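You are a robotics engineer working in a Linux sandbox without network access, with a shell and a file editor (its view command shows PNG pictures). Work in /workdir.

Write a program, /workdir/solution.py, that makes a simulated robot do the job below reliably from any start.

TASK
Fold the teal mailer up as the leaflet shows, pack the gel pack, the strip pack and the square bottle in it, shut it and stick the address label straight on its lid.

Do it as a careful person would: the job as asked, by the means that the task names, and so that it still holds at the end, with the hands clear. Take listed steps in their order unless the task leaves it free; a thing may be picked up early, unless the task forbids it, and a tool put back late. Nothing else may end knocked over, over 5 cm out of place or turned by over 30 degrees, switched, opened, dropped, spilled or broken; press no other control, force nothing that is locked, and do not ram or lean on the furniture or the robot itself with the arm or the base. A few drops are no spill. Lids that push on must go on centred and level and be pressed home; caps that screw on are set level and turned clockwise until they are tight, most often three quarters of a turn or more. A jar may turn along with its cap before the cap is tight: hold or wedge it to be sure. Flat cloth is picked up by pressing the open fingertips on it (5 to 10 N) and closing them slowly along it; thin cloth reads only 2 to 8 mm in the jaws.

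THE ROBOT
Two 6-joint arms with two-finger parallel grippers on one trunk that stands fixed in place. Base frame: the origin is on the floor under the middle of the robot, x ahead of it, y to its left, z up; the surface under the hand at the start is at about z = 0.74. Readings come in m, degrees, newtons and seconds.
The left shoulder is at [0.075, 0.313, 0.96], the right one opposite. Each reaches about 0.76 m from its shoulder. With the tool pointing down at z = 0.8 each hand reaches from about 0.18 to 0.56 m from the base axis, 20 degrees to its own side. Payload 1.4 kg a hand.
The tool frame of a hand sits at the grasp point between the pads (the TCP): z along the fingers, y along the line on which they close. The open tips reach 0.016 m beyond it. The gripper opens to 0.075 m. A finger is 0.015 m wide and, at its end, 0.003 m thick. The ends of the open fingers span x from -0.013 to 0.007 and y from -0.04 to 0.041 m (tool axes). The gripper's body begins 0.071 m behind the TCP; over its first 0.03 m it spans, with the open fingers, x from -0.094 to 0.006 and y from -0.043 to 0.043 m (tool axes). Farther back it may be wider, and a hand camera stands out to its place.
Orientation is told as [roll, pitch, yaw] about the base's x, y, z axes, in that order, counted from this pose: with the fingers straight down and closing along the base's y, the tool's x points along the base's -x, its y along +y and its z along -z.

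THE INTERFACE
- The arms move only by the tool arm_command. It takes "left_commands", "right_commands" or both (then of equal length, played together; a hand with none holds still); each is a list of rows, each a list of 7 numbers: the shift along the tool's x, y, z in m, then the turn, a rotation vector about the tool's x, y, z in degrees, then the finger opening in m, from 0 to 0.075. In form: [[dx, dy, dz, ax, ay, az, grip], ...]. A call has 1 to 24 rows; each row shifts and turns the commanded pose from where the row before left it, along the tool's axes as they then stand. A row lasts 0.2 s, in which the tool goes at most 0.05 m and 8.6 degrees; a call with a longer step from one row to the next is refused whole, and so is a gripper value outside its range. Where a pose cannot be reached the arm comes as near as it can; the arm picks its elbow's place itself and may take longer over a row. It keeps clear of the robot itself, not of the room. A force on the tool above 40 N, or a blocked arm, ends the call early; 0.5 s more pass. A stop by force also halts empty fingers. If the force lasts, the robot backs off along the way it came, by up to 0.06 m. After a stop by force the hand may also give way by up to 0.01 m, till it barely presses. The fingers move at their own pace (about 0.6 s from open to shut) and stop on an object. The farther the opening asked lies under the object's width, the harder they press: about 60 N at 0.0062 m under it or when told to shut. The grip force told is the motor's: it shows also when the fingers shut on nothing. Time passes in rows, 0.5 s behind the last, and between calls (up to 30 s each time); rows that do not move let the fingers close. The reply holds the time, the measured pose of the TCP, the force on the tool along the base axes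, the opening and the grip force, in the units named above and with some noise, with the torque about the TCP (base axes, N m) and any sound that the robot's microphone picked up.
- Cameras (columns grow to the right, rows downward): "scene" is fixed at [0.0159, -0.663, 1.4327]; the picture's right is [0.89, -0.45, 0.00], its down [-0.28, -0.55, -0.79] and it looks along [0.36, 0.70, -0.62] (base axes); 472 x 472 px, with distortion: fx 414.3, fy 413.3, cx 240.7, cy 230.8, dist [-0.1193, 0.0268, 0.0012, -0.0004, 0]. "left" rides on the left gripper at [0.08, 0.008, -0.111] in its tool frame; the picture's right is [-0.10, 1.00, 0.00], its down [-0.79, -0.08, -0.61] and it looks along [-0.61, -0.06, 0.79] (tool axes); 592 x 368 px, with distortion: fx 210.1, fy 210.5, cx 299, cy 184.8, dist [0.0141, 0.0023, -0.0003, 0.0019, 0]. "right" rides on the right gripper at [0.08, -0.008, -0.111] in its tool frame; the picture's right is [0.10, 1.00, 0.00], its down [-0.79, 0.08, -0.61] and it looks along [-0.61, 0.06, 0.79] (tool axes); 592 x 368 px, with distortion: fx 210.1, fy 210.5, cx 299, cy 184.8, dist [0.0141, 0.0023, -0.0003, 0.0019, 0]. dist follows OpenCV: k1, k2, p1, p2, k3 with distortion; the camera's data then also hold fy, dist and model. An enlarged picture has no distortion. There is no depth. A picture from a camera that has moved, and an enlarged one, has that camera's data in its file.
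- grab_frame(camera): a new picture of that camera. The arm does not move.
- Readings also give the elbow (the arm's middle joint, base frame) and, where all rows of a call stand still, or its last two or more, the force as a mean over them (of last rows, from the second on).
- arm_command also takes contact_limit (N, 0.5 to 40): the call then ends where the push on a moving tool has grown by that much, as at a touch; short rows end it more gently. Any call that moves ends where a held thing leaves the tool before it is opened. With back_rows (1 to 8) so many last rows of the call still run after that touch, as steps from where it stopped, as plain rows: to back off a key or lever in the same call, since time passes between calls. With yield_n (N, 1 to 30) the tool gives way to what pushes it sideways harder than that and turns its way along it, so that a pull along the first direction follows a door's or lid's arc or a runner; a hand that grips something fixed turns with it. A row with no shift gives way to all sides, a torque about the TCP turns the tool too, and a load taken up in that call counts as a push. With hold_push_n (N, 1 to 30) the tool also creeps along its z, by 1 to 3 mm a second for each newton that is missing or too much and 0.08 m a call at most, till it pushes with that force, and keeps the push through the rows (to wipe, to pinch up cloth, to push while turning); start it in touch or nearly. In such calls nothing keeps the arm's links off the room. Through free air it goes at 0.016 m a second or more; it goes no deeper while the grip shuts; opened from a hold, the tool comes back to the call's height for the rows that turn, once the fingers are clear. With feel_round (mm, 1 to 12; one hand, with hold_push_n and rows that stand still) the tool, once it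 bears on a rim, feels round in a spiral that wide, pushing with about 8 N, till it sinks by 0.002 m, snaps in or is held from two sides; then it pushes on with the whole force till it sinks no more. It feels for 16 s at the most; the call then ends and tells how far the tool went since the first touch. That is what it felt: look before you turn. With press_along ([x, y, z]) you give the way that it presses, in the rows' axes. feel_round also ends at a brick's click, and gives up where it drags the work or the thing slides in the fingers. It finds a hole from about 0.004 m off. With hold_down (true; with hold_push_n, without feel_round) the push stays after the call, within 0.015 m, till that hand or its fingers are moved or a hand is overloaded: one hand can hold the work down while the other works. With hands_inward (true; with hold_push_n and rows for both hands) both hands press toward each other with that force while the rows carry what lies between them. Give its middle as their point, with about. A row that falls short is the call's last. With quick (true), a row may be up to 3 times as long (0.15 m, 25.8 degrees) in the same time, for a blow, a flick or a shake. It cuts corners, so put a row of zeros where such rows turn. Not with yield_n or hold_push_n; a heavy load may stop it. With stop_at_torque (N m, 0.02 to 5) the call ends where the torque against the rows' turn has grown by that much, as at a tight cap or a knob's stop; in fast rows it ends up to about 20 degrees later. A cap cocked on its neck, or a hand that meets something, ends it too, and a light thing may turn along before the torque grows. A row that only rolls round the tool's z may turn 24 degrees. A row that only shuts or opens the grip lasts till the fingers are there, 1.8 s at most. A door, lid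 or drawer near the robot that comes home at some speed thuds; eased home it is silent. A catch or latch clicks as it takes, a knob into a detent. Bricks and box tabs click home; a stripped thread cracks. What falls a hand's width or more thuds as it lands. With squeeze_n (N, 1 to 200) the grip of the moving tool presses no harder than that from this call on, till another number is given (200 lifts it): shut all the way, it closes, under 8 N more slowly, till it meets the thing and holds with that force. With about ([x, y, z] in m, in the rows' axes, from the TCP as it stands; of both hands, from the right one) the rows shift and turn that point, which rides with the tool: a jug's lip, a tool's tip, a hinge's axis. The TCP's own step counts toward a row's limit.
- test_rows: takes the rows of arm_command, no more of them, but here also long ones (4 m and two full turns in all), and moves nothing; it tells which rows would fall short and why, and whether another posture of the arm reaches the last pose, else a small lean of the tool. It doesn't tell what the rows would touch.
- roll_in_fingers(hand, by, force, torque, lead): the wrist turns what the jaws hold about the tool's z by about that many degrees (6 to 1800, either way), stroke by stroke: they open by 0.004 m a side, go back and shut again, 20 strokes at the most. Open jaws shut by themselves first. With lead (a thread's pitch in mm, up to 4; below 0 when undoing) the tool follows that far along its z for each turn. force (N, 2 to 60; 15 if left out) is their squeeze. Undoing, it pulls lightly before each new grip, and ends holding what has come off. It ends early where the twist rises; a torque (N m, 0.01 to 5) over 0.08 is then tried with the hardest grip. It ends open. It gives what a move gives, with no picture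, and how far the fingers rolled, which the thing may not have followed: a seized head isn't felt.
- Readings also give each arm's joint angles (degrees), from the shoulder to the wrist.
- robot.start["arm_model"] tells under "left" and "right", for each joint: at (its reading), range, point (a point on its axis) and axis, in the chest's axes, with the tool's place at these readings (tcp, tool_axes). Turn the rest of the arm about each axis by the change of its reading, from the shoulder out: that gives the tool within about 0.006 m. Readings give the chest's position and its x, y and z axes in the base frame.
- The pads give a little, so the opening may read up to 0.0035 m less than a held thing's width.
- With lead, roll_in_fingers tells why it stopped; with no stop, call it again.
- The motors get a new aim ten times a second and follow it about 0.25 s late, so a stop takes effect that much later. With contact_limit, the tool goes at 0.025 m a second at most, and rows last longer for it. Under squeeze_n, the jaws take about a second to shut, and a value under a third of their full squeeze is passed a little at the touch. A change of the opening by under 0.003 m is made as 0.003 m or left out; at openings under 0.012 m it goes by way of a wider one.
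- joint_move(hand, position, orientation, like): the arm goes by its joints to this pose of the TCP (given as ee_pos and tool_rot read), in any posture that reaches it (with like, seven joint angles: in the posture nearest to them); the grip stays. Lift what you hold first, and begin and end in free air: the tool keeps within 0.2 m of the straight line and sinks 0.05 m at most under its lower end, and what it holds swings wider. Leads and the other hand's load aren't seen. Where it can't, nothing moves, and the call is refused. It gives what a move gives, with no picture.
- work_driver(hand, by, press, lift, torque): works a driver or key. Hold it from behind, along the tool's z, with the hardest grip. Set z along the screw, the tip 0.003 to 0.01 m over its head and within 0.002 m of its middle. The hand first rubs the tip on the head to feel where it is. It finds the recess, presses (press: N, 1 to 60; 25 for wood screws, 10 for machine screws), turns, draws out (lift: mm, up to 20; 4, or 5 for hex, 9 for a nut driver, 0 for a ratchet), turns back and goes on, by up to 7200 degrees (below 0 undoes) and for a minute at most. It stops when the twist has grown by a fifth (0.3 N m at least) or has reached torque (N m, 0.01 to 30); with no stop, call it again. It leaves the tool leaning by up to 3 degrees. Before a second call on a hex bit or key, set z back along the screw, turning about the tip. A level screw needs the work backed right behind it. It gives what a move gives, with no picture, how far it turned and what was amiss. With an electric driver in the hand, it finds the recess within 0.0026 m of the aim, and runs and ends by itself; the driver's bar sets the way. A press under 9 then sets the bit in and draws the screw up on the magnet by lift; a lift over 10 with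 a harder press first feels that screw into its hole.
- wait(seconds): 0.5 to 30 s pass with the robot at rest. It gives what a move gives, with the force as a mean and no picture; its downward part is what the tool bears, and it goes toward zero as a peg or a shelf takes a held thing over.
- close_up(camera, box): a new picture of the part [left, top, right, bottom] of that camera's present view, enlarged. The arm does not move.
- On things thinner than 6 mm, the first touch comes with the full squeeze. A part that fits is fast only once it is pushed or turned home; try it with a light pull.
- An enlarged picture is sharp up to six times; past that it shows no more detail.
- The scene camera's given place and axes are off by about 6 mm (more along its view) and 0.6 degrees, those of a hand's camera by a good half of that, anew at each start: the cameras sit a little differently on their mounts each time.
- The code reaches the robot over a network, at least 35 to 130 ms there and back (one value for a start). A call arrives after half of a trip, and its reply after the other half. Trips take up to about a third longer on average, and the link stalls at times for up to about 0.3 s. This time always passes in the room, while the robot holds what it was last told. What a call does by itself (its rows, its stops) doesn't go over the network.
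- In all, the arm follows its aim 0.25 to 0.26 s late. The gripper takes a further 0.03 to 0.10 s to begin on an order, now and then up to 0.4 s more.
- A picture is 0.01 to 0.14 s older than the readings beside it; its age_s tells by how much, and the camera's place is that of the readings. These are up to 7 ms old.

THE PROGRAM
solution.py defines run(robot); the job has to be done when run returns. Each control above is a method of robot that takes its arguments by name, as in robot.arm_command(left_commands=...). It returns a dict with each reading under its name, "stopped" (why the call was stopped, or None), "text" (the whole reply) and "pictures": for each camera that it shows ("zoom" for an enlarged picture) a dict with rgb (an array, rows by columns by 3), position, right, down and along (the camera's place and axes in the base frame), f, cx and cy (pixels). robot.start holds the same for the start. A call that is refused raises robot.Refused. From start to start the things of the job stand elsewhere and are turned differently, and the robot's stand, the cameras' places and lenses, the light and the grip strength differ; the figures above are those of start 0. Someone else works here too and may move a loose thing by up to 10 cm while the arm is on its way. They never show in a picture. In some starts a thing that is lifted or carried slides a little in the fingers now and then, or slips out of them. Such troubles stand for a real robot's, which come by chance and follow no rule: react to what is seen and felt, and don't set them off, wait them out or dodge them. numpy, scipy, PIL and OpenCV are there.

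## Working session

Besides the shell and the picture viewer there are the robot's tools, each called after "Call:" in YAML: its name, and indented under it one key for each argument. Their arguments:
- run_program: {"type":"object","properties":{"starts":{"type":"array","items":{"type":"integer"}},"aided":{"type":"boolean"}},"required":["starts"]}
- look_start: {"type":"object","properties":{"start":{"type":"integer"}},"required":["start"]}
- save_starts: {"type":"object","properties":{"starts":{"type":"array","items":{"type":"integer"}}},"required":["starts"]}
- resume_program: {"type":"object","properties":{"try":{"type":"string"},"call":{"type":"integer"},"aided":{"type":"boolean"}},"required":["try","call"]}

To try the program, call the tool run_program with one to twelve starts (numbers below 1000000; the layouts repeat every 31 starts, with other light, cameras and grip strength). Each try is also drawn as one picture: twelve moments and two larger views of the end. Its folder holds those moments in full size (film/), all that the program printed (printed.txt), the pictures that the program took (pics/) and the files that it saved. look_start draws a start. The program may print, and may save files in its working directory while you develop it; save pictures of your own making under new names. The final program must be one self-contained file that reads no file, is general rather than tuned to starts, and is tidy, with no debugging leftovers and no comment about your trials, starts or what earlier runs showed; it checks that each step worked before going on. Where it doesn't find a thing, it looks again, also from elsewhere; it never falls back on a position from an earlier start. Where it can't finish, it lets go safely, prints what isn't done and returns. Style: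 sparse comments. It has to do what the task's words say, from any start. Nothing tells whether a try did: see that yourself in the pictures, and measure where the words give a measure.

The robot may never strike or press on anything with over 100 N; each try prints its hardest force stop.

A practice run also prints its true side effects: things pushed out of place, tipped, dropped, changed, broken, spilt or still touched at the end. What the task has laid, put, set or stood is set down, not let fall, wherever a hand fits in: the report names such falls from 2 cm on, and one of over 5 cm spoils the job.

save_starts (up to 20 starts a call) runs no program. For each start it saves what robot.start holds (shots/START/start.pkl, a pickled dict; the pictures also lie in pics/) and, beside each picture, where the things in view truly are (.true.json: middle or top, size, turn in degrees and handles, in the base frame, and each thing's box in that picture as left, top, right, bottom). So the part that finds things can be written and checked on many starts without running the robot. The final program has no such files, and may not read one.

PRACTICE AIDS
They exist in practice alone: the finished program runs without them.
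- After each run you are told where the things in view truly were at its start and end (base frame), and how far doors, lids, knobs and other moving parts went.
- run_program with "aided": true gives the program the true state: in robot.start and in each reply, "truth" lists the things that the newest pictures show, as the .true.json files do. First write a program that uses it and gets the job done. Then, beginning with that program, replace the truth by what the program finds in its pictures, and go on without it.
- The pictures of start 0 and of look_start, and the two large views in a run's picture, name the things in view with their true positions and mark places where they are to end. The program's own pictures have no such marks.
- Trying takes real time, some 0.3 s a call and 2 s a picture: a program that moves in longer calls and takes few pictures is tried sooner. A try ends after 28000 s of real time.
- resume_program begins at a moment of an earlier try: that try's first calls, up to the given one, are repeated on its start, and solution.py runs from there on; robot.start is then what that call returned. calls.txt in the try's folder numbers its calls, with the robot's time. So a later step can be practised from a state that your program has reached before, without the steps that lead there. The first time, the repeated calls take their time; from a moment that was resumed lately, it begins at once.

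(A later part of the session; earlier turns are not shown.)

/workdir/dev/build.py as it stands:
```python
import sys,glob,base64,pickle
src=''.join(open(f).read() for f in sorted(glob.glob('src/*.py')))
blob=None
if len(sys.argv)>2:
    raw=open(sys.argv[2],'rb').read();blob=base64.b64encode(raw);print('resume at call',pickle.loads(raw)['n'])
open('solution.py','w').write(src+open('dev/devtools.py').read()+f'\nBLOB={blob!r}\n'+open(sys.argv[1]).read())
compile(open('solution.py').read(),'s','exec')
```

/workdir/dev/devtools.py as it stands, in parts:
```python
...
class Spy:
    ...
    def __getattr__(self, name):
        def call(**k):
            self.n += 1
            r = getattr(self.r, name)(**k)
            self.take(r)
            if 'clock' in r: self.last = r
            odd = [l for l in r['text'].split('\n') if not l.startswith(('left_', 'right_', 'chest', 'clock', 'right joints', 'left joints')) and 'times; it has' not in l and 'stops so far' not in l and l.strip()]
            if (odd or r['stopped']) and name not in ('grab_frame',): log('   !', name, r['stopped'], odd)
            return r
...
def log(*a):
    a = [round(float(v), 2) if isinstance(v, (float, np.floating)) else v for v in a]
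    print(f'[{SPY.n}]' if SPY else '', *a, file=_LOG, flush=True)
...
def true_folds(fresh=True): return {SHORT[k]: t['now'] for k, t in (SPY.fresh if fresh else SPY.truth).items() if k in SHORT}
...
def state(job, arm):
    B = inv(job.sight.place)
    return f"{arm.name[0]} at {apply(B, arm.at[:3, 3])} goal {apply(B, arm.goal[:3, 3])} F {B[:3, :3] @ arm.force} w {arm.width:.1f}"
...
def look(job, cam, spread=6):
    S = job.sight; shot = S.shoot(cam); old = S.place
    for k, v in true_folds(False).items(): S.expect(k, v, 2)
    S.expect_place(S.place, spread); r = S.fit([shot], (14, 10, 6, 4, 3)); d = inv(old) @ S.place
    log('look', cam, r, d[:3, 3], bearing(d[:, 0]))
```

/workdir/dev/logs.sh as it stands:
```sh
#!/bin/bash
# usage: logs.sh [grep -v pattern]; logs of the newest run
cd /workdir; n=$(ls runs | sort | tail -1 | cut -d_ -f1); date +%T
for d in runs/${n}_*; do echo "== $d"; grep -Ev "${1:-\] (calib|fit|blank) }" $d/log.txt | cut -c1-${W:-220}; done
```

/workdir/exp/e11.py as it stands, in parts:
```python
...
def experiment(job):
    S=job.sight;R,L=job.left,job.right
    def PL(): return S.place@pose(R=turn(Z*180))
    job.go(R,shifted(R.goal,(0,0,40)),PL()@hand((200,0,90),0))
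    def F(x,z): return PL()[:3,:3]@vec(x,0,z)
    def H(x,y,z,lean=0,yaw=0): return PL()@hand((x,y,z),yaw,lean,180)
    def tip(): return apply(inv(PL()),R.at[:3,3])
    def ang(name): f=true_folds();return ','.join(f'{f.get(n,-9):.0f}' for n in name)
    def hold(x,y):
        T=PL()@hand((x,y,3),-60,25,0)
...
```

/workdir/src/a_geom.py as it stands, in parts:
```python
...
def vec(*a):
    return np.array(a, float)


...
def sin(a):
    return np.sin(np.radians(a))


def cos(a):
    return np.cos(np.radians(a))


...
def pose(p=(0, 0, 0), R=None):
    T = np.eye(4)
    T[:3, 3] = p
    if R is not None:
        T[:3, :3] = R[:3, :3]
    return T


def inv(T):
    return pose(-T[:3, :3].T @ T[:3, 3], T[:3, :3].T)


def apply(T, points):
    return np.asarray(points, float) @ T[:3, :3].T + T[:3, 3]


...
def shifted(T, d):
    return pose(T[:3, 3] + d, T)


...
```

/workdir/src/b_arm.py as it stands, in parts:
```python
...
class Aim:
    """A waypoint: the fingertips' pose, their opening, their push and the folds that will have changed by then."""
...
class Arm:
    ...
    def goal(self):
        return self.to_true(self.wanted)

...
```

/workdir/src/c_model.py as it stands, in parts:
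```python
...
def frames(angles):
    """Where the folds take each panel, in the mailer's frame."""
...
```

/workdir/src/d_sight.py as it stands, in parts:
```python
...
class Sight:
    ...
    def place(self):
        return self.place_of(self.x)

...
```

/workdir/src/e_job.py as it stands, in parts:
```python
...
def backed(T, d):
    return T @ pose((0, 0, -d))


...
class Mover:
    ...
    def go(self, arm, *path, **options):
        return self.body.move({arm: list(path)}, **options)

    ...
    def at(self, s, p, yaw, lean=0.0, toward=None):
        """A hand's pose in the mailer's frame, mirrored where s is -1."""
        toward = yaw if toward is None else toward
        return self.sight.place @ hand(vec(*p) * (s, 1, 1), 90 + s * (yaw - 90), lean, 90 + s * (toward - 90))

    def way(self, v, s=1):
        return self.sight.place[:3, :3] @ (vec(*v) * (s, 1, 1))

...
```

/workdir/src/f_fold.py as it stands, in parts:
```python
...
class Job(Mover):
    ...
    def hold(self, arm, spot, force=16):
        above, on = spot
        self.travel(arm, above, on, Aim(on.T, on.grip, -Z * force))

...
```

```bash
cd /workdir; W=200 dev/logs.sh
```

```text
20:46:44
== runs/030_start37
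[24] SAVED cal
[24] twist (np.float64(0.0), 0, 1)
[24] plan holding [60.  0. 29. 45. 29.] [ 67.  14. 166.  50.  50.  31.]
[25]    ! arm_command stopped in row 24 (left hand): the arm was blocked (hand on something outside); the commanded pose is now the measured one ['stopped in row 24 (left hand): the arm was blocked (h
[27] look right 0.81 [ 2.8 -0.2 -0. ] 0.34
[28] touch [0.431, -0.061, 0.741] -93.0 t0  r at [224.9  -4.6  10. ] goal [221.   0.   0.] F [-2.6  0.5 -6.5] w 0.0
[29]    ! arm_command stopped in row 7 (left hand): the arm was blocked (hand on something outside); the commanded pose is now the measured one ['stopped in row 7 (left hand): the arm was blocked (han
[29] 0 [0.432, -0.061, 0.742] -93.0 t0  r at [225.3  -6.4  11.1] goal [225.3  -6.4  11.1] F [0. 0. 0.] w 0.0
[30]    ! arm_command stopped in row 7 (left hand): the arm was blocked (hand on something outside); the commanded pose is now the measured one ['stopped in row 7 (left hand): the arm was blocked (han
[30] 1 [0.432, -0.062, 0.742] -92.0 t0  r at [190.    2.6   8. ] goal [190.    2.6   8. ] F [0. 0. 0.] w 0.0
[31]    ! arm_command stopped in row 7 (left hand): the arm was blocked (hand on something outside); the commanded pose is now the measured one ['stopped in row 7 (left hand): the arm was blocked (han
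[31] 2 [0.432, -0.062, 0.742] -92.0 t0  r at [191.4  -1.1   8.6] goal [191.4  -1.1   8.6] F [0. 0. 0.] w 0.0
[32] oR2 [0.432, -0.062, 0.741] -92.0 t0  | 
[33]    ! arm_command stopped in row 7 (left hand): the arm was blocked (hand on something outside); the commanded pose is now the measured one ['stopped in row 7 (left hand): the arm was blocked (han
[33] 3 [0.432, -0.063, 0.742] -92.0 t0  r at [187.6   0.7  11.6] goal [187.6   0.7  11.6] F [0. 0. 0.] w 0.0
[34]    ! arm_command stopped in row 7 (left hand): the arm was blocked (hand on something outside); the commanded pose is now the measured one ['stopped in row 7 (left hand): the arm was blocked (han
[34] 4 [0.432, -0.063, 0.741] -92.0 t0  r at [170.8   0.5  13.8] goal [170.8   0.5  13.8] F [0. 0. 0.] w 0.0
[35]    ! arm_command stopped in row 7 (left hand): the arm was blocked (hand on something outside); the commanded pose is now the measured one ['stopped in row 7 (left hand): the arm was blocked (han
[35] 5 [0.432, -0.063, 0.742] -92.0 t0  r at [152.    2.9  13.3] goal [152.    2.9  13.3] F [0. 0. 0.] w 0.0
[36] oR5 [0.432, -0.063, 0.742] -92.0 t0  | 
[37]    ! arm_command stopped in row 8 (left hand): the arm was blocked (hand on something outside); the commanded pose is now the measured one ['stopped in row 8 (left hand): the arm was blocked (han
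[38] end [0.431, -0.062, 0.742] -92.0 t0 
[41] look scene 0.76 [-0.3  0.9  0. ] -0.02
[41] twist (np.float64(0.0), 0, -1)
[41] plan holding [-60.   0. 156.  45. 156.] [ 56.  14. 186.  50.  50.  34.]
[44] look left 0.84 [-2.5 -0.2  0. ] -0.59
[45] touch [0.433, -0.059, 0.741] -93.0 t0  l at [-219.6   -8.1   -0.5] goal [-221.    0.    0.] F [ 2.5  1.  -2.3] w 0.0
[46] 0 [0.433, -0.059, 0.741] -93.0 t0  l at [-216.9   -7.2   -0.4] goal [-221.    0.    0.] F [ 8.7  1.4 -0.4] w 0.0
[47] 1 [0.433, -0.059, 0.741] -93.0 t0  l at [-190.7   -8.     3.6] goal [-221.   -0.    5.] F [3.4 1.8 2. ] w 0.0
[48] 2 [0.433, -0.059, 0.741] -93.0 t0  l at [-184.5   -4.2   10.9] goal [-219.   -0.   10.] F [2.3 1.5 1.3] w 0.0
[49] oL2 [0.433, -0.059, 0.741] -93.0 t0  | 
[50] 3 [0.433, -0.059, 0.741] -93.0 t0  l at [-174.7   -1.6   15.4] goal [-211.    0.   10.] F [ 2.4  1.4 -0.2] w 0.0
[51] 4 [0.433, -0.059, 0.741] -93.0 t0  l at [-157.2    0.7   15.9] goal [-199.    0.   10.] F [ 2.3  0.9 -1.4] w 0.0
[52] 5 [0.433, -0.059, 0.741] -93.0 t0  l at [-138.1    0.    15.6] goal [-181.    0.   10.] F [ 2.1  1.  -1. ] w 0.0
[53] oL5 [0.433, -0.059, 0.741] -93.0 t0  | 
[55] end [0.433, -0.059, 0.741] -93.0 t0 
[58] look scene 0.76 [0.4 1.4 0. ] 0.33
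[58] real 115.89 cpu 5.0
== runs/030_start38
[24] SAVED cal
[24] twist (np.float64(0.0), 0, -1)
[24] plan holding [ 0. 20. 91. 45. 91.] [ 32.  14. 118.  50.  50.  50.]
[25]    ! arm_command stopped in row 13 (right hand): the force on the tool passed its limit at 40 N (the readings are from after the stop); the commanded pose is now the measured one ['stopped in row
[27] look left 0.68 [-1.   1.9  0. ] -0.1
[28] touch [0.368, -0.104, 0.741] -28.0 t0  l at [ -1.6 272.4  -2.2] goal [  0. 270.  -0.] F [ 0.1 -2.4 -0.8] w 0.0
[29] 0 [0.368, -0.105, 0.741] -28.0 t0  l at [ -1.4 264.1  -1.9] goal [  0. 270.  -0.] F [ 0.1 -7.4  1.7] w 0.0
[30] 1 [0.368, -0.105, 0.741] -28.0 t0 lid=1 l at [ -1.6 264.9   1.4] goal [  0. 270.   5.] F [ 0.  -6.7  3. ] w 0.0
[31] 2 [0.367, -0.105, 0.741] -28.0 t0 lid=1 l at [ -1.4 264.6   2. ] goal [ -0. 268.  10.] F [-0.1 -6.8  4.4] w 0.0
[32] flap2 [0.367, -0.105, 0.741] -28.0 t0 lid=1 | 
[33] 3 [0.365, -0.111, 0.741] -28.0 t0 lid=1 l at [ -2.2 257.7   2.5] goal [ -0. 260.  10.] F [-0.2 -7.6  2.7] w 0.0
[34] 4 [0.365, -0.111, 0.741] -28.0 t0 lid=1 l at [ -1.6 256.8   3.2] goal [  0. 248.  10.] F [ 0.1 -9.6  2.5] w 0.0
[35] 5 [0.365, -0.111, 0.741] -28.0 t0 flap=1 lid=1 l at [ -1.  255.1   4. ] goal [  0. 230.  10.] F [ -0.1 -12.9   3. ] w 0.0
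[36] flap5 [0.365, -0.111, 0.741] -28.0 t0 flap=1 lid=1 | 
[38] end [0.365, -0.11, 0.742] -28.0 t0 flap=1 lid=1
[41] look scene 0.54 [ 1.2 -6.9 -0. ] 0.2
[41] twist (np.float64(0.0), 0, 1)
[41] plan holding [ 22.  -5.   2.  51. -46.] [62. 12. 82. 50. 50. 32.]
[42]    ! arm_command stopped in row 23 (left hand): the arm was blocked (hand on something outside); the commanded pose is now the measured one ['stopped in row 23 (left hand): the arm was blocked (h
[44] look right 0.74 [ 0.1 -1.1 -0. ] 0.37
[45] touch [0.365, -0.111, 0.742] -28.0 t0  r at [  26.5 -113.9   -2.1] goal [  30.  -114.3    0. ] F [0.4 1.4 0.1] w 0.0
[46]    ! arm_command stopped in row 7 (left hand): the arm was blocked (hand on something outside); the commanded pose is now the measured one ['stopped in row 7 (left hand): the arm was blocked (han
[46] 0 [0.37, -0.102, 0.741] -26.0 t0  r at [  28.7 -108.4   -1.7] goal [  28.7 -108.4   -1.7] F [0. 0. 0.] w 0.0
[47]    ! arm_command stopped in row 7 (left hand): the arm was blocked (hand on something outside); the commanded pose is now the measured one ['stopped in row 7 (left hand): the arm was blocked (han
[47] 1 [0.371, -0.098, 0.742] -25.0 t0 front=1 r at [ 61.7 -39.8  25. ] goal [ 61.7 -39.8  25. ] F [0. 0. 0.] w 0.0
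[48]    ! arm_command stopped in row 8 (left hand): the arm was blocked (hand on something outside); the commanded pose is now the measured one ['stopped in row 8 (left hand): the arm was blocked (han
[48] 2 [0.371, -0.098, 0.741] -25.0 t0 front=1 r at [ 57.1 -44.1  27.8] goal [ 57.1 -44.1  27.8] F [0. 0. 0.] w 0.0
[49] front2 [0.371, -0.098, 0.741] -25.0 t0 front=1 | 
[50]    ! arm_command stopped in row 7 (left hand): the arm was blocked (hand on something outside); the commanded pose is now the measured one ['stopped in row 7 (left hand): the arm was blocked (han
[50] 3 [0.371, -0.098, 0.741] -25.0 t0 front=1 r at [ 54.7 -35.2  26.8] goal [ 54.7 -35.2  26.8] F [0. 0. 0.] w 0.0
[51]    ! arm_command stopped in row 7 (left hand): the arm was blocked (hand on something outside); the commanded pose is now the measured one ['stopped in row 7 (left hand): the arm was blocked (han
[51] 4 [0.371, -0.098, 0.741] -25.0 t0 front=1 r at [ 59.7 -18.6  31.9] goal [ 59.7 -18.6  31.9] F [0. 0. 0.] w 0.0
[52]    ! arm_command stopped in row 7 (left hand): the arm was blocked (hand on something outside); the commanded pose is now the measured one ['stopped in row 7 (left hand): the arm was blocked (han
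[52] 5 [0.371, -0.098, 0.741] -25.0 t0 front=1 r at [57.4 -4.  31.3] goal [57.4 -4.  31.3] F [0. 0. 0.] w 0.0
[53] front5 [0.371, -0.098, 0.741] -25.0 t0 front=1 | 
[54]    ! arm_command stopped in row 8 (left hand): the arm was blocked (hand on something outside); the commanded pose is now the measured one ['stopped in row 8 (left hand): the arm was blocked (han
[55] end [0.371, -0.098, 0.741] -25.0 t0 front=1
[58] look scene 0.5 [ 0.8 13.8  0. ] 2.17
[58] real 108.49 cpu 5.61
== runs/030_start6
[24] SAVED cal
[24] twist (np.float64(0.0), 0, 1)
[24] plan holding [60.  0. 29. 45. 29.] [ 67.  14. 166.  50.  50.  18.]
[25]    ! arm_command stopped in row 24 (left hand): the arm was blocked (hand on something outside); the commanded pose is now the measured one ['stopped in row 24 (left hand): the arm was blocked (h
[27] look right 0.96 [2.2 0.3 0. ] 0.17
[28] touch [0.431, -0.06, 0.741] -93.0 t0  r at [191.   -0.8  23.3] goal [188.7  -0.    6.2] F [-3.9  0.3 -9.3] w 60.4
[29]    ! arm_command stopped in row 7 (left hand): the arm was blocked (hand on something outside); the commanded pose is now the measured one ['stopped in row 7 (left hand): the arm was blocked (han
[29] 0 [0.431, -0.061, 0.742] -93.0 t0  r at [192.1  -1.3  25. ] goal [192.1  -1.3  25. ] F [0. 0. 0.] w 60.4
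[30]    ! arm_command stopped in row 7 (left hand): the arm was blocked (hand on something outside); the commanded pose is now the measured one ['stopped in row 7 (left hand): the arm was blocked (han
[30] 1 [0.432, -0.061, 0.742] -92.0 t0  r at [184.4   2.1  23.6] goal [184.4   2.1  23.6] F [0. 0. 0.] w 60.4
[31]    ! arm_command stopped in row 7 (left hand): the arm was blocked (hand on something outside); the commanded pose is now the measured one ['stopped in row 7 (left hand): the arm was blocked (han
[31] 2 [0.433, -0.062, 0.741] -92.0 t0  r at [179.5   2.1  24.2] goal [179.5   2.1  24.2] F [0. 0. 0.] w 60.4
[32] oR2 [0.432, -0.062, 0.741] -92.0 t0  | 
[33]    ! arm_command stopped in row 7 (left hand): the arm was blocked (hand on something outside); the commanded pose is now the measured one ['stopped in row 7 (left hand): the arm was blocked (han
[33] 3 [0.432, -0.062, 0.741] -92.0 t0  r at [150.3  -0.4  20.8] goal [150.3  -0.4  20.8] F [0. 0. 0.] w 60.4
[34]    ! arm_command stopped in row 7 (left hand): the arm was blocked (hand on something outside); the commanded pose is now the measured one ['stopped in row 7 (left hand): the arm was blocked (han
[34] 4 [0.432, -0.063, 0.742] -92.0 t0  r at [138.6   0.9  22.8] goal [138.6   0.9  22.8] F [0. 0. 0.] w 60.4
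[35]    ! arm_command stopped in row 7 (left hand): the arm was blocked (hand on something outside); the commanded pose is now the measured one ['stopped in row 7 (left hand): the arm was blocked (han
[35] 5 [0.432, -0.063, 0.742] -92.0 t0  r at [121.    0.8  22.6] goal [121.    0.8  22.6] F [0. 0. 0.] w 60.4
[36] oR5 [0.432, -0.063, 0.742] -92.0 t0  | 
[37]    ! arm_command stopped in row 8 (left hand): the arm was blocked (hand on something outside); the commanded pose is now the measured one ['stopped in row 8 (left hand): the arm was blocked (han
[38] end [0.432, -0.062, 0.742] -92.0 t0 
[41] look scene 0.72 [1.1 0.9 0. ] 0.29
[41] twist (np.float64(0.0), 0, -1)
[41] plan holding [-60.   0. 156.  45. 156.] [ 56.  14. 186.  50.  50.  19.]
[44] look left 0.93 [-1.9  0.7  0. ] -0.5
[45] touch [0.434, -0.06, 0.741] -93.0 t0  l at [-186.7   -7.6    6.8] goal [-188.7   -0.     6.2] F [ 2.8  1.3 -2. ] w 59.8
[46] 0 [0.434, -0.06, 0.741] -93.0 t0  l at [-152.8   -6.6   13. ] goal [-188.7   -0.     6.2] F [2.3 1.9 1.2] w 59.8
[47] 1 [0.434, -0.06, 0.741] -93.0 t0  l at [-154.1   -9.2   15.7] goal [-188.7    0.    11.2] F [1.7 1.9 1.3] w 59.8
[48] 2 [0.434, -0.06, 0.741] -93.0 t0  l at [-152.1   -8.2   20.5] goal [-186.7   -0.    16.2] F [1.7 1.8 1.4] w 59.8
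[49] oL2 [0.434, -0.06, 0.741] -93.0 t0  | 
[50] 3 [0.434, -0.06, 0.741] -93.0 t0  l at [-142.7   -5.3   25.6] goal [-178.7    0.    16.2] F [ 2.1  1.8 -0.2] w 59.8
[51] 4 [0.434, -0.06, 0.741] -93.0 t0  l at [-124.6    0.7   32.4] goal [-166.7    0.    16.2] F [ 2.7  1.3 -2.1] w 59.8
[52] 5 [0.434, -0.06, 0.741] -93.0 t0  l at [-107.2   -3.4   27.5] goal [-148.7    0.    16.2] F [ 2.4  1.4 -1.3] w 59.8
[53] oL5 [0.434, -0.06, 0.741] -93.0 t0  | 
[55] end [0.434, -0.06, 0.742] -93.0 t0 
[58] look scene 0.73 [-0.4  0.6  0. ] 0.29
[58] real 114.6 cpu 4.9
== runs/030_start68
[24] SAVED cal
[24] twist (np.float64(0.0), 0, 1)
[24] plan holding [60.  0. 29. 45. 29.] [ 67.  14. 167.  50.  50.  33.]
[25]    ! arm_command stopped in row 24 (left hand): the arm was blocked (hand on something outside); the commanded pose is now the measured one ['stopped in row 24 (left hand): the arm was blocked (h
[27] look right 0.83 [ 3.5  0.7 -0. ] 0.24
[28] touch [0.432, -0.061, 0.741] -93.0 t0  r at [191.7  -8.3  53.4] goal [192.  -0.  15.] F [ -8.    2.2 -15. ] w 59.2
[29]    ! arm_command stopped in row 7 (left hand): the arm was blocked (hand on something outside); the commanded pose is now the measured one ['stopped in row 7 (left hand): the arm was blocked (han
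[29] 0 [0.432, -0.062, 0.742] -92.0 t0  r at [192.8 -12.6  56.9] goal [192.8 -12.6  56.9] F [0. 0. 0.] w 59.8
[30]    ! arm_command stopped in row 7 (left hand): the arm was blocked (hand on something outside); the commanded pose is now the measured one ['stopped in row 7 (left hand): the arm was blocked (han
[30] 1 [0.433, -0.063, 0.742] -92.0 t0  r at [194.  -14.7  55.6] goal [194.  -14.7  55.6] F [0. 0. 0.] w 59.8
[31]    ! arm_command stopped in row 7 (left hand): the arm was blocked (hand on something outside); the commanded pose is now the measured one ['stopped in row 7 (left hand): the arm was blocked (han
[31] 2 [0.433, -0.063, 0.742] -92.0 t0  r at [196.  -15.9  54.4] goal [196.  -15.9  54.4] F [0. 0. 0.] w 59.8
[32] oR2 [0.433, -0.063, 0.741] -92.0 t0  | 
[33]    ! arm_command stopped in row 7 (left hand): the arm was blocked (hand on something outside); the commanded pose is now the measured one ['stopped in row 7 (left hand): the arm was blocked (han
[33] 3 [0.433, -0.064, 0.742] -92.0 t0  r at [194.4 -13.8  53.8] goal [194.4 -13.8  53.8] F [0. 0. 0.] w 59.8
[34]    ! arm_command stopped in row 7 (left hand): the arm was blocked (hand on something outside); the commanded pose is now the measured one ['stopped in row 7 (left hand): the arm was blocked (han
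[34] 4 [0.433, -0.064, 0.742] -92.0 t0  r at [185.1 -13.5  53.2] goal [185.1 -13.5  53.2] F [0. 0. 0.] w 59.8
[35]    ! arm_command stopped in row 6 (right hand): the force on the tool passed its limit at 40 N (the readings are from after the stop); the commanded pose is now the measured one ['stopped in row 
[35] 5 [0.433, -0.064, 0.741] -92.0 t0  r at [166.7  -6.4  48.2] goal [166.7  -6.4  48.2] F [0. 0. 0.] w 59.8
[36] oR5 [0.433, -0.064, 0.741] -92.0 t0  | 
[37]    ! arm_command stopped in row 8 (left hand): the arm was blocked (hand on something outside); the commanded pose is now the measured one ['stopped in row 8 (left hand): the arm was blocked (han
[38] end [0.432, -0.063, 0.742] -92.0 t0 
[41] look scene 0.76 [1.  0.6 0. ] 0.2
[41] twist (np.float64(0.0), 0, -1)
[41] plan holding [-60.   0. 156.  45. 156.] [ 56.  14. 187.  50.  50.  35.]
[44] look left 0.77 [-2.2  1.1  0. ] -0.42
[45] touch [0.434, -0.061, 0.741] -93.0 t0  l at [-191.5   -4.1   15.1] goal [-192.    0.   15.] F [ 3.1  1.4 -0.7] w 60.2
[46] 0 [0.434, -0.061, 0.741] -93.0 t0  l at [-163.8   -9.7   27.1] goal [-192.    0.   15.] F [3.1 2.1 0.1] w 60.2
[47] 1 [0.434, -0.061, 0.741] -93.0 t0  l at [-163.2  -10.6   28.6] goal [-192.    0.   20.] F [1.9 2.2 0.9] w 60.2
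[48] 2 [0.434, -0.061, 0.741] -93.0 t0  l at [-162.2  -10.1   33.1] goal [-190.    0.   25.] F [2.1 2.  0.7] w 60.2
[49] oL2 [0.434, -0.061, 0.741] -93.0 t0  | 
[50] 3 [0.434, -0.061, 0.741] -93.0 t0  l at [-154.2   -8.2   35.6] goal [-182.   -0.   25.] F [ 2.5  1.8 -0. ] w 60.2
[51] 4 [0.434, -0.061, 0.741] -93.0 t0  l at [-136.7   -9.9   37.6] goal [-170.   -0.   25.] F [1.9 1.9 0.6] w 60.2
[52] 5 [0.434, -0.061, 0.741] -93.0 t0  l at [-118.6   -7.6   40.3] goal [-152.   -0.   25.] F [ 2.4  1.5 -0.5] w 60.2
[53] oL5 [0.434, -0.061, 0.741] -93.0 t0  | 
[55] end [0.435, -0.06, 0.742] -93.0 t0 
[58] look scene 0.75 [-0.6  0.5  0. ] 0.12
[58] real 118.72 cpu 5.05
== runs/030_start69
[24] SAVED cal
[24] twist (np.float64(0.0), 0, -1)
[24] plan holding [ 0. 20. 91. 45. 91.] [ 32.  14. 119.  50.  50.  50.]
[27] look left 0.66 [0.9 2.8 0. ] -0.11
[28] touch [0.37, -0.102, 0.741] -28.0 t0  l at [  0.3 241.2  14. ] goal [ -0. 241.  15.] F [ 0.3 -2.6 -1.7] w 59.7
[29] 0 [0.37, -0.102, 0.741] -28.0 t0  l at [ -4.2 198.4  26.9] goal [ -0. 241.  15.] F [ 0.4 -0.   1.1] w 59.7
[30] 1 [0.37, -0.102, 0.741] -28.0 t0  l at [ -2.1 200.8  29.6] goal [ -0. 241.  20.] F [0.2 0.8 1.4] w 59.7
[31] 2 [0.37, -0.102, 0.741] -28.0 t0  l at [ -8.6 198.7  30.2] goal [  0. 239.  25.] F [-0.   0.9  1.8] w 59.7
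[32] flap2 [0.37, -0.102, 0.741] -28.0 t0  | 
[33] 3 [0.37, -0.102, 0.741] -28.0 t0  l at [ -7.7 195.1  31.5] goal [  0. 231.  25.] F [ 0.5 -0.5 -0. ] w 59.7
[34] 4 [0.37, -0.102, 0.741] -28.0 t0  l at [ -9.2 179.   30.3] goal [ -0. 219.  25.] F [-0.2  0.   1.4] w 59.7
[35] 5 [0.37, -0.101, 0.741] -28.0 t0  l at [ -9.2 161.2  30.7] goal [  0. 201.  25.] F [-0.3  0.   1.2] w 59.7
[36] flap5 [0.37, -0.101, 0.741] -28.0 t0  | 
[38] end [0.37, -0.101, 0.741] -28.0 t0 
[41] look scene 0.78 [-0.3  1.3  0. ] -0.15
[41] twist (np.float64(0.0), 0, 1)
[41] plan holding [ 22.  -5.   3.  51. -45.] [61. 12. 87. 50. 50. 25.]
[42]    ! arm_command stopped in row 23 (left hand): the arm was blocked (hand on something outside); the commanded pose is now the measured one ['stopped in row 23 (left hand): the arm was blocked (h
[44] look right 0.69 [ 0.2 -0.9 -0. ] 0.44
[45] touch [0.371, -0.1, 0.742] -28.0 t0  r at [ 29.  -82.1  15.9] goal [ 30.  -85.3  15. ] F [ 0.1  1.1 -1.1] w 59.9
[46]    ! arm_command stopped in row 7 (left hand): the arm was blocked (hand on something outside); the commanded pose is now the measured one ['stopped in row 7 (left hand): the arm was blocked (han
[46] 0 [0.372, -0.099, 0.742] -27.0 t0  r at [ 29.9 -84.6  15.1] goal [ 29.9 -84.6  15.1] F [0. 0. 0.] w 59.9
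[47]    ! arm_command stopped in row 7 (left hand): the arm was blocked (hand on something outside); the commanded pose is now the measured one ['stopped in row 7 (left hand): the arm was blocked (han
[47] 1 [0.372, -0.099, 0.741] -27.0 t0  r at [ 49.8 -38.2  55.7] goal [ 49.8 -38.2  55.7] F [0. 0. 0.] w 59.9
[48]    ! arm_command stopped in row 7 (left hand): the arm was blocked (hand on something outside); the commanded pose is now the measured one ['stopped in row 7 (left hand): the arm was blocked (han
[48] 2 [0.372, -0.099, 0.741] -27.0 t0  r at [ 44.7 -42.4  53. ] goal [ 44.7 -42.4  53. ] F [0. 0. 0.] w 59.9
[49] front2 [0.372, -0.099, 0.741] -27.0 t0  | 
[50]    ! arm_command stopped in row 7 (left hand): the arm was blocked (hand on something outside); the commanded pose is now the measured one ['stopped in row 7 (left hand): the arm was blocked (han
[50] 3 [0.372, -0.099, 0.741] -27.0 t0  r at [ 43.  -34.1  53.4] goal [ 43.  -34.1  53.4] F [0. 0. 0.] w 59.9
[51]    ! arm_command stopped in row 7 (left hand): the arm was blocked (hand on something outside); the commanded pose is now the measured one ['stopped in row 7 (left hand): the arm was blocked (han
[51] 4 [0.372, -0.099, 0.741] -27.0 t0  r at [ 47.9 -13.5  58.8] goal [ 47.9 -13.5  58.8] F [0. 0. 0.] w 59.9
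[52]    ! arm_command stopped in row 7 (left hand): the arm was blocked; the commanded pose is now the measured one ['stopped in row 7 (left hand): the arm was blocked; the commanded pose is now the m
[52] 5 [0.372, -0.099, 0.741] -27.0 t0  r at [43.6 -6.2 56.6] goal [43.6 -6.2 56.6] F [0. 0. 0.] w 59.9
[53] front5 [0.372, -0.099, 0.741] -27.0 t0  | 
[54]    ! arm_command stopped in row 8 (left hand): the arm was blocked; the commanded pose is now the measured one ['stopped in row 8 (left hand): the arm was blocked; the commanded pose is now the m
[55] end [0.372, -0.099, 0.742] -27.0 t0 
[58] look scene 0.79 [-0.2  3.6  0. ] -0.03
[58] real 114.61 cpu 6.08
== runs/030_start7
[24] SAVED cal
[24] twist (np.float64(0.0), 0, -1)
[24] plan holding [ 0. 20. 91. 45. 91.] [ 32.  14. 118.  50.  50.  50.]
[25]    ! arm_command stopped in row 13 (right hand): the force on the tool passed its limit at 40 N (the readings are from after the stop); the commanded pose is now the measured one ['stopped in row
[27] look left 0.65 [-1.   1.1  0. ] -0.06
[28] touch [0.367, -0.105, 0.742] -28.0 t0  l at [ -1.8 239.    3.9] goal [ -0.  237.7   6.2] F [-0.1 -2.4  0. ] w 60.5
[29] 0 [0.367, -0.106, 0.741] -28.0 t0  l at [ -1.9 231.5   4.6] goal [ -0.  237.7   6.2] F [-0.1 -7.4  1.1] w 61.0
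[30] 1 [0.367, -0.106, 0.741] -28.0 t0  l at [ -1.9 232.4   7.5] goal [  0.  237.7  11.2] F [ 0.1 -6.2  3.3] w 61.0
[31] 2 [0.366, -0.106, 0.741] -28.0 t0 back=1 lid=1 l at [ -2.6 231.5   9.5] goal [ -0.  235.7  16.2] F [-0.1 -6.2  4.1] w 60.8
[32] flap2 [0.366, -0.106, 0.741] -28.0 t0 back=1 lid=1 | 
[33] 3 [0.364, -0.11, 0.741] -28.0 t0 lid=1 l at [ -2.6 225.8   9.1] goal [  0.  227.7  16.2] F [-0.2 -7.3  2.5] w 61.0
[34] 4 [0.364, -0.11, 0.741] -28.0 t0 lid=1 l at [ -2.6 224.5   7.4] goal [ -0.  215.7  16.2] F [-0.1 -9.2  2.5] w 61.3
[35] 5 [0.364, -0.11, 0.741] -28.0 t0 lid=1 l at [ -1.4 222.5   6.5] goal [ -0.  197.7  16.2] F [  0.2 -12.3   2.5] w 61.6
[36] flap5 [0.364, -0.11, 0.741] -28.0 t0 lid=1 | 
[38] end [0.364, -0.11, 0.742] -28.0 t0 
[41] look scene 0.63 [ 0.9 -6.2 -0. ] 0.2
[41] twist (np.float64(0.0), 0, 1)
[41] plan holding [ 23.   5.  23.  48. -32.] [58. 20. 59. 50. 50. 19.]
[42]    ! arm_command stopped in row 23 (left hand): the arm was blocked; the commanded pose is now the measured one ['stopped in row 23 (left hand): the arm was blocked; the commanded pose is now the
[44] look right 0.73 [-0.2 -0.7 -0. ] 0.19
[45] touch [0.364, -0.11, 0.741] -28.0 t0  r at [ 25.5 -84.7   5. ] goal [ 30.  -82.    6.2] F [ 0.3  2.1 -1.4] w 60.2
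[46]    ! arm_command stopped in row 7 (left hand): the arm was blocked; the commanded pose is now the measured one ['stopped in row 7 (left hand): the arm was blocked; the commanded pose is now the m
[46] 0 [0.37, -0.098, 0.742] -26.0 t0  r at [ 29.1 -72.4   6.3] goal [ 29.1 -72.4   6.3] F [0. 0. 0.] w 59.9
[47]    ! arm_command stopped in row 7 (left hand): the arm was blocked; the commanded pose is now the measured one ['stopped in row 7 (left hand): the arm was blocked; the commanded pose is now the m
[47] 1 [0.37, -0.098, 0.741] -26.0 t0  r at [ 58.5 -14.9  41.3] goal [ 58.5 -14.9  41.3] F [0. 0. 0.] w 59.9
[48]    ! arm_command stopped in row 8 (left hand): the arm was blocked; the commanded pose is now the measured one ['stopped in row 8 (left hand): the arm was blocked; the commanded pose is now the m
[48] 2 [0.37, -0.098, 0.741] -26.0 t0  r at [ 52.6 -18.2  42.1] goal [ 52.6 -18.2  42.1] F [0. 0. 0.] w 59.9
[49] front2 [0.37, -0.098, 0.741] -26.0 t0  | 
[50]    ! arm_command stopped in row 7 (left hand): the arm was blocked; the commanded pose is now the measured one ['stopped in row 7 (left hand): the arm was blocked; the commanded pose is now the m
[50] 3 [0.37, -0.098, 0.741] -26.0 t0  r at [52.  -9.8 42.9] goal [52.  -9.8 42.9] F [0. 0. 0.] w 59.9
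[51]    ! arm_command stopped in row 7 (left hand): the arm was blocked; the commanded pose is now the measured one ['stopped in row 7 (left hand): the arm was blocked; the commanded pose is now the m
[51] 4 [0.37, -0.098, 0.741] -26.0 t0  r at [55.4  6.6 47.5] goal [55.4  6.6 47.5] F [0. 0. 0.] w 59.9
[52]    ! arm_command stopped in row 7 (left hand): the arm was blocked; the commanded pose is now the measured one ['stopped in row 7 (left hand): the arm was blocked; the commanded pose is now the m
[52] 5 [0.37, -0.098, 0.741] -26.0 t0  r at [47.9 18.1 44.5] goal [47.9 18.1 44.5] F [0. 0. 0.] w 59.9
[53] front5 [0.37, -0.098, 0.741] -26.0 t0  | 
[54]    ! arm_command stopped in row 8 (left hand): the arm was blocked; the commanded pose is now the measured one ['stopped in row 8 (left hand): the arm was blocked; the commanded pose is now the m
[55] end [0.37, -0.097, 0.741] -26.0 t0 
[58] look scene 0.62 [-0.4 13.9  0. ] 1.79
[58] real 108.65 cpu 5.54
```

```bash
cd /workdir; python3 - <<'E'
import re
s=open('dev/devtools.py').read()
s=s.replace("log('   !', name, r['stopped'], odd)","log('   !', name, (r['stopped'] or '')[:70], [o[:90] for o in odd if not o.startswith('stopped')])")
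open('dev/devtools.py','w').write(s)
E
cat > exp/e22.py <<'E'
def pose_of(job,E,d,kind,lean):
    z=d*sin(lean)-Z*cos(lean); f=d*cos(lean)+Z*sin(lean)
    if kind=='in': y,off,w=f,f*30,60
    elif kind=='out': y,off,w=f,-f*3,0
    elif kind=='one': y,off,w=f,-f*10,14
    elif kind=='str': y,off,w=np.cross(z,f),-f*5,0
    x=np.cross(y,z)
    if kind!='str' and x[1]>0: x,y=-x,-y
    return job.sight.place@pose(E+off,np.c_[x,y,z]),w
def lift():
    f=true_folds(False);return apply(frames(f)['inner',1],(218,0,1.5))[2]-1.5
def experiment(job):
    S=job.sight;L,R=job.left,job.right
    T=job.at(1,(-50,0,3),40,15,40);job.hold(L,(Aim(backed(T,25),0),Aim(T,0)),18);log(state(job,L))
    E,d=vec(218,0,0),-X;first=True
    for kind,lean,P in (('out',0,4),('out',10,4),('out',20,4),('out',-10,4),('out',10,7),('in',5,4),('in',12,4),('in',5,7),('out',10,2.5)):
        def tip(a,z,p,dn=0):
            T,w=pose_of(job,E+d*a+Z*z,d,kind,lean);return Aim(T,w,job.way(d*p-Z*dn))
        job.go(R,tip(-12,25,0),tip(-12,12,0))
        if first: look(job,'right',2);first=False
        job.go(R,tip(-10,0,0,2.5),tip(0,0,1.5,2.5),tip(0,0,P,2),speed=40)
        p0=apply(inv(S.place),R.at[:3,3]);t0=apply(inv(S.place),R.goal[:3,3]);out=[]
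        for z in (4,10,16,22):
            job.go(R,tip(0,z,P),speed=50);p=apply(inv(S.place),R.at[:3,3])-p0;out.append(f'({p[0]:.0f},{p[2]:.1f}|{lift():.1f})')
            if p[0]<-12: break
        log(kind,lean,P,p0-t0,*out)
        job.go(R,Aim(shifted(R.at,Z*3),R.grip),tip(-14,25,0))
E
python3 dev/build.py exp/e22.py runs/030_start6/state_cal.pkl
```

```text
resume at call 24
```

Call:
resume_program:
  try: "030_start6"
  call: 24
  aided: true

```text
start 6: the program ran to its end; ended at 100 s after 54 calls; force stops 1, the hardest at 40 N; side effects: wj mailer is still touched; wj label is still touched; picture: runs/031_start6/film.png
truly, at the start (base frame, m): teal mailer middle [0.43, -0.059, 0.741], turned -93.0 degrees; gel pack middle [0.517, 0.254, 0.748], turned 119.0 degrees; teal mailer inside top [0.434, -0.059, 0.743], turned -93.0 degrees; strip pack middle [0.413, 0.264, 0.748], turned 61.0 degrees; square bottle middle [0.606, 0.359, 0.755], turned 9.0 degrees; address label middle [0.503, -0.371, 0.815], turned -95.0 degrees; teal mailer right front ear middle [0.343, -0.173, 0.741], turned to -0.0 degrees (shut 90.0, open 0.0); teal mailer front wall middle [0.348, -0.055, 0.741], turned to -0.0 degrees (shut 90.0, open 0.0); teal mailer right outer wall middle [0.424, -0.186, 0.741], turned to -0.0 degrees (shut 90.0, open 0.0); teal mailer right wall top middle [0.422, -0.218, 0.741], turned to 0.0 degrees (shut 90.0, open 0.0); teal mailer right inner wall middle [0.421, -0.25, 0.741], turned to 0.0 degrees (shut 90.0, open 0.0); teal mailer left front ear middle [0.354, 0.064, 0.741], turned to -0.0 degrees (shut 90.0, open 0.0); teal mailer right back ear middle [0.506, -0.181, 0.741], turned to 0.0 degrees (shut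 90.0, open 0.0); teal mailer back wall middle [0.513, -0.063, 0.741], turned to -0.0 degrees (shut 90.0, open 0.0); teal mailer left outer wall middle [0.436, 0.069, 0.741], turned to -0.0 degrees (shut 90.0, open 0.0); teal mailer left wall top middle [0.438, 0.101, 0.741], turned to 0.0 degrees (shut 90.0, open 0.0)
truly, at the end (base frame, m): teal mailer middle [0.43, -0.059, 0.741], turned -93.0 degrees; gel pack middle [0.517, 0.254, 0.748], turned 119.0 degrees; teal mailer inside top [0.434, -0.059, 0.743], turned -93.0 degrees; strip pack middle [0.413, 0.264, 0.748], turned 61.0 degrees; square bottle middle [0.606, 0.359, 0.755], turned 9.0 degrees; address label middle [0.504, -0.371, 0.815], turned -95.0 degrees; teal mailer right inner wall middle [0.421, -0.25, 0.742], turned to 0.8 degrees (shut 90.0, open 0.0); teal mailer left outer wall middle [0.437, 0.069, 0.742], turned to 0.0 degrees (shut 90.0, open 0.0); teal mailer right wall top middle [0.423, -0.218, 0.742], turned to 0.7 degrees (shut 90.0, open 0.0); teal mailer front wall middle [0.348, -0.055, 0.742], turned to 0.0 degrees (shut 90.0, open 0.0); teal mailer left front ear middle [0.355, 0.064, 0.742], turned to 0.0 degrees (shut 90.0, open 0.0); teal mailer left wall top middle [0.438, 0.101, 0.742], turned to -0.0 degrees (shut 90.0, open 0.0); teal mailer back wall middle [0.514, -0.063, 0.741], turned to -0.0 degrees (shut 90.0, open 0.0); teal mailer left back ear middle [0.518, 0.056, 0.742], turned to 0.0 degrees (shut 90.0, open 0.0); teal mailer right outer wall middle [0.424, -0.186, 0.741], turned to -0.0 degrees (shut 90.0, open 0.0); teal mailer left inner wall middle [0.44, 0.133, 0.742], turned to -0.0 degrees (shut 90.0, open 0.0)
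truly, parts that move: teal mailer right front ear turns from 90 (shut) to 0 (open) degrees: -0 at the start, -0 to -0 on the way, 0 at the end; teal mailer front wall turns from 90 (shut) to 0 (open) degrees: -0 at the start, -0 to -0 on the way, 0 at the end; teal mailer right outer wall turns from 90 (shut) to 0 (open) degrees: -0 at the start, -0 to 6.1 on the way, -0 at the end; teal mailer right wall top turns from 90 (shut) to 0 (open) degrees: 0 at the start, 0 to 3.8 on the way, 0.7 at the end; teal mailer right inner wall turns from 90 (shut) to 0 (open) degrees: 0 at the start, 0 to 3.4 on the way, 0.8 at the end; teal mailer left front ear turns from 90 (shut) to 0 (open) degrees: -0 at the start, -0 to -0 on the way, 0 at the end; teal mailer right back ear turns from 90 (shut) to 0 (open) degrees: 0 at the start, 0 to 0 on the way, 0 at the end; teal mailer back wall turns from 90 (shut) to 0 (open) degrees: -0 at the start, -0 to -0 on the way, -0 at the end
```

```bash
cd /workdir; W=200 dev/logs.sh
```

```text
20:50:39
== runs/031_start6
[2] l at [-51.7  -4.7   0.2] goal [-50.  -0.   3.] F [  0.2   0.4 -18.4] w 0.0
[4] look right 0.83 [ 2.1 -0.8 -0. ] 0.04
[6] out 0 4 [2.  0.7 8.6] (-19,1.2|0.0)
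[11] out 10 4 [ 2.7  4.8 17.6] (-0,0.5|0.0) (-18,-0.8|0.0)
[18] out 20 4 [-6.4  3.7 25.5] (-0,0.2|0.0) (-0,0.4|0.0) (0,0.6|0.0) (-10,-1.8|0.0)
[25] out -10 4 [-3.3  0.4 -1.4] (0,2.6|2.0) (-0,9.3|8.9) (-1,15.7|15.2) (-2,20.5|20.0)
[29] out 10 7 [-1.9  4.5 18.3] (-30,-4.3|1.5)
[32]    ! arm_command stopped in row 5 (right hand): the force on the tool passed its limit  []
[35] in 5 4 [0. 0. 0.] (-4,-0.4|1.5) (-7,1.1|1.5) (-24,4.2|1.5)
[41] in 12 4 [ 1.3  2.5 17.5] (0,0.2|1.5) (0,0.5|1.5) (-16,3.5|1.5)
[46] in 5 7 [-2.4  9.9 11.6] (-1,0.9|1.5) (-27,4.8|1.5)
[53] out 10 2.5 [ 3.7  3.2 17.6] (0,0.4|1.5) (-0,0.8|1.5) (-0,1.1|1.5) (-16,1.8|1.5)
[54] real 99.82 cpu 1.27
```

```bash
cd /workdir; python3 - <<'E'
s=open('exp/e22.py').read()
s=s.replace("L,R=job.left,job.right","R,L=job.left,job.right").replace("job.at(1,(-50,0,3),40,15,40)","job.at(-1,(-50,0,3),40,15,40)").replace("E,d=vec(218,0,0),-X","E,d=vec(-218,0,0),X").replace("look(job,'right',2)","look(job,'left',2)").replace("['inner',1],(218","['inner',-1],(-218")
s=s.replace("(('out',0,4),('out',10,4),('out',20,4),('out',-10,4),('out',10,7),('in',5,4),('in',12,4),('in',5,7),('out',10,2.5))","(('out',0,4),('out',10,4),('out',-10,4),('out',-20,4),('in',4,4),('in',12,4),('out',-10,2.5),('out',-10,7),('out',0,7),('out',-20,7),('out',-5,4))").replace("(4,10,16,22)","(4,10,16)")
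open('exp/e22.py','w').write(s)
E
python3 dev/build.py exp/e22.py runs/030_start6/state_cal.pkl
```

```text
resume at call 24
```

Call:
resume_program:
  try: "030_start6"
  call: 24
  aided: true

```text
start 6: the program ran to its end; ended at 114 s after 69 calls; force stops 0; side effects: wj mailer is still touched; picture: runs/032_start6/film.png
truly, at the start (base frame, m): teal mailer middle [0.43, -0.059, 0.741], turned -93.0 degrees; gel pack middle [0.517, 0.254, 0.748], turned 119.0 degrees; teal mailer inside top [0.434, -0.059, 0.743], turned -93.0 degrees; strip pack middle [0.413, 0.264, 0.748], turned 61.0 degrees; square bottle middle [0.606, 0.359, 0.755], turned 9.0 degrees; address label middle [0.503, -0.371, 0.815], turned -95.0 degrees; teal mailer right front ear middle [0.343, -0.173, 0.741], turned to -0.0 degrees (shut 90.0, open 0.0); teal mailer front wall middle [0.348, -0.055, 0.741], turned to -0.0 degrees (shut 90.0, open 0.0); teal mailer right outer wall middle [0.424, -0.186, 0.741], turned to -0.0 degrees (shut 90.0, open 0.0); teal mailer right wall top middle [0.422, -0.218, 0.741], turned to 0.0 degrees (shut 90.0, open 0.0); teal mailer right inner wall middle [0.421, -0.25, 0.741], turned to 0.0 degrees (shut 90.0, open 0.0); teal mailer left front ear middle [0.354, 0.064, 0.741], turned to -0.0 degrees (shut 90.0, open 0.0); teal mailer right back ear middle [0.506, -0.181, 0.741], turned to 0.0 degrees (shut 90.0, open 0.0); teal mailer back wall middle [0.513, -0.063, 0.741], turned to -0.0 degrees (shut 90.0, open 0.0); teal mailer left outer wall middle [0.436, 0.069, 0.741], turned to -0.0 degrees (shut 90.0, open 0.0); teal mailer left wall top middle [0.438, 0.101, 0.741], turned to 0.0 degrees (shut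 90.0, open 0.0)
truly, at the end (base frame, m): teal mailer middle [0.43, -0.059, 0.741], turned -93.0 degrees; gel pack middle [0.517, 0.254, 0.748], turned 119.0 degrees; teal mailer inside top [0.434, -0.059, 0.743], turned -93.0 degrees; strip pack middle [0.413, 0.264, 0.748], turned 61.0 degrees; square bottle middle [0.606, 0.359, 0.755], turned 9.0 degrees; address label middle [0.503, -0.371, 0.815], turned -95.0 degrees; teal mailer left inner wall middle [0.44, 0.133, 0.742], turned to 0.7 degrees (shut 90.0, open 0.0); teal mailer right outer wall middle [0.424, -0.186, 0.742], turned to 0.0 degrees (shut 90.0, open 0.0); teal mailer left wall top middle [0.438, 0.101, 0.742], turned to 0.5 degrees (shut 90.0, open 0.0); teal mailer front wall middle [0.348, -0.055, 0.741], turned to 0.0 degrees (shut 90.0, open 0.0); teal mailer right front ear middle [0.343, -0.173, 0.742], turned to 0.0 degrees (shut 90.0, open 0.0); teal mailer back wall middle [0.513, -0.063, 0.741], turned to 0.0 degrees (shut 90.0, open 0.0); teal mailer right wall top middle [0.423, -0.219, 0.742], turned to -0.0 degrees (shut 90.0, open 0.0); teal mailer right back ear middle [0.506, -0.181, 0.742], turned to 0.0 degrees (shut 90.0, open 0.0); teal mailer left outer wall middle [0.437, 0.068, 0.741], turned to -0.0 degrees (shut 90.0, open 0.0); teal mailer right inner wall middle [0.421, -0.25, 0.742], turned to -0.0 degrees (shut 90.0, open 0.0)
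truly, parts that move: teal mailer right front ear turns from 90 (shut) to 0 (open) degrees: -0 at the start, -0 to -0 on the way, 0 at the end; teal mailer front wall turns from 90 (shut) to 0 (open) degrees: -0 at the start, -0 to -0 on the way, 0 at the end; teal mailer right outer wall turns from 90 (shut) to 0 (open) degrees: -0 at the start, -0 to -0 on the way, 0 at the end; teal mailer right wall top turns from 90 (shut) to 0 (open) degrees: 0 at the start, 0 to 0 on the way, -0 at the end; teal mailer right inner wall turns from 90 (shut) to 0 (open) degrees: 0 at the start, 0 to 0 on the way, -0 at the end; teal mailer left front ear turns from 90 (shut) to 0 (open) degrees: -0 at the start, -0 to -0 on the way, 0 at the end; teal mailer right back ear turns from 90 (shut) to 0 (open) degrees: 0 at the start, 0 to 0 on the way, 0 at the end; teal mailer back wall turns from 90 (shut) to 0 (open) degrees: -0 at the start, -0 to -0 on the way, 0 at the end
```

```bash
cd /workdir; W=200 dev/logs.sh
```

```text
20:53:21
== runs/032_start6
[2] r at [53.5 -3.7  1.2] goal [50. -0.  3.] F [ -0.4   0.2 -18.6] w 0.0
[4] look left 0.81 [-1.5 -0.4 -0. ] -0.37
[8] out 0 4 [ 2.6 -0.7 -3.1] (-0,4.0|2.8) (0,10.4|9.3) (1,15.4|14.1)
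[14] out 10 4 [ 2.9 -0.2 -2.1] (-1,2.4|3.8) (0,10.9|11.9) (1,17.2|18.3)
[20] out -10 4 [ 2.1  1.5 -2.9] (-0,2.6|3.3) (1,11.3|11.7) (1,17.3|17.8)
[26] out -20 4 [ 1.5  2.1 -2.8] (-1,3.2|3.5) (0,10.2|10.7) (1,16.2|16.4)
[32] in 4 4 [ 3.   0.1 -1.3] (-1,1.4|3.3) (-0,9.8|11.4) (0,15.1|16.6)
[38] in 12 4 [ 2.6 -0.9 -2.1] (-0,2.9|3.8) (-0,11.0|11.8) (0,15.8|16.3)
[44] out -10 2.5 [ 1.6  0.1 -2.6] (-1,3.5|4.5) (-0,9.9|11.3) (0,15.7|16.7)
[50] out -10 7 [ 3.1 -0.2 -2.7] (-0,4.1|5.1) (1,12.2|13.2) (2,17.1|18.2)
[56] out 0 7 [ 4.  -1.1 -2.4] (-0,5.5|5.8) (0,11.3|11.5) (1,17.2|17.3)
[62] out -20 7 [ 2.8  0.7 -2.9] (0,5.9|6.6) (0,10.1|10.3) (1,18.3|18.5)
[68] out -5 4 [ 3.2 -0.7 -3.1] (-1,3.4|3.0) (-0,11.9|11.4) (1,19.6|19.5)
[69] real 113.34 cpu 1.65
```

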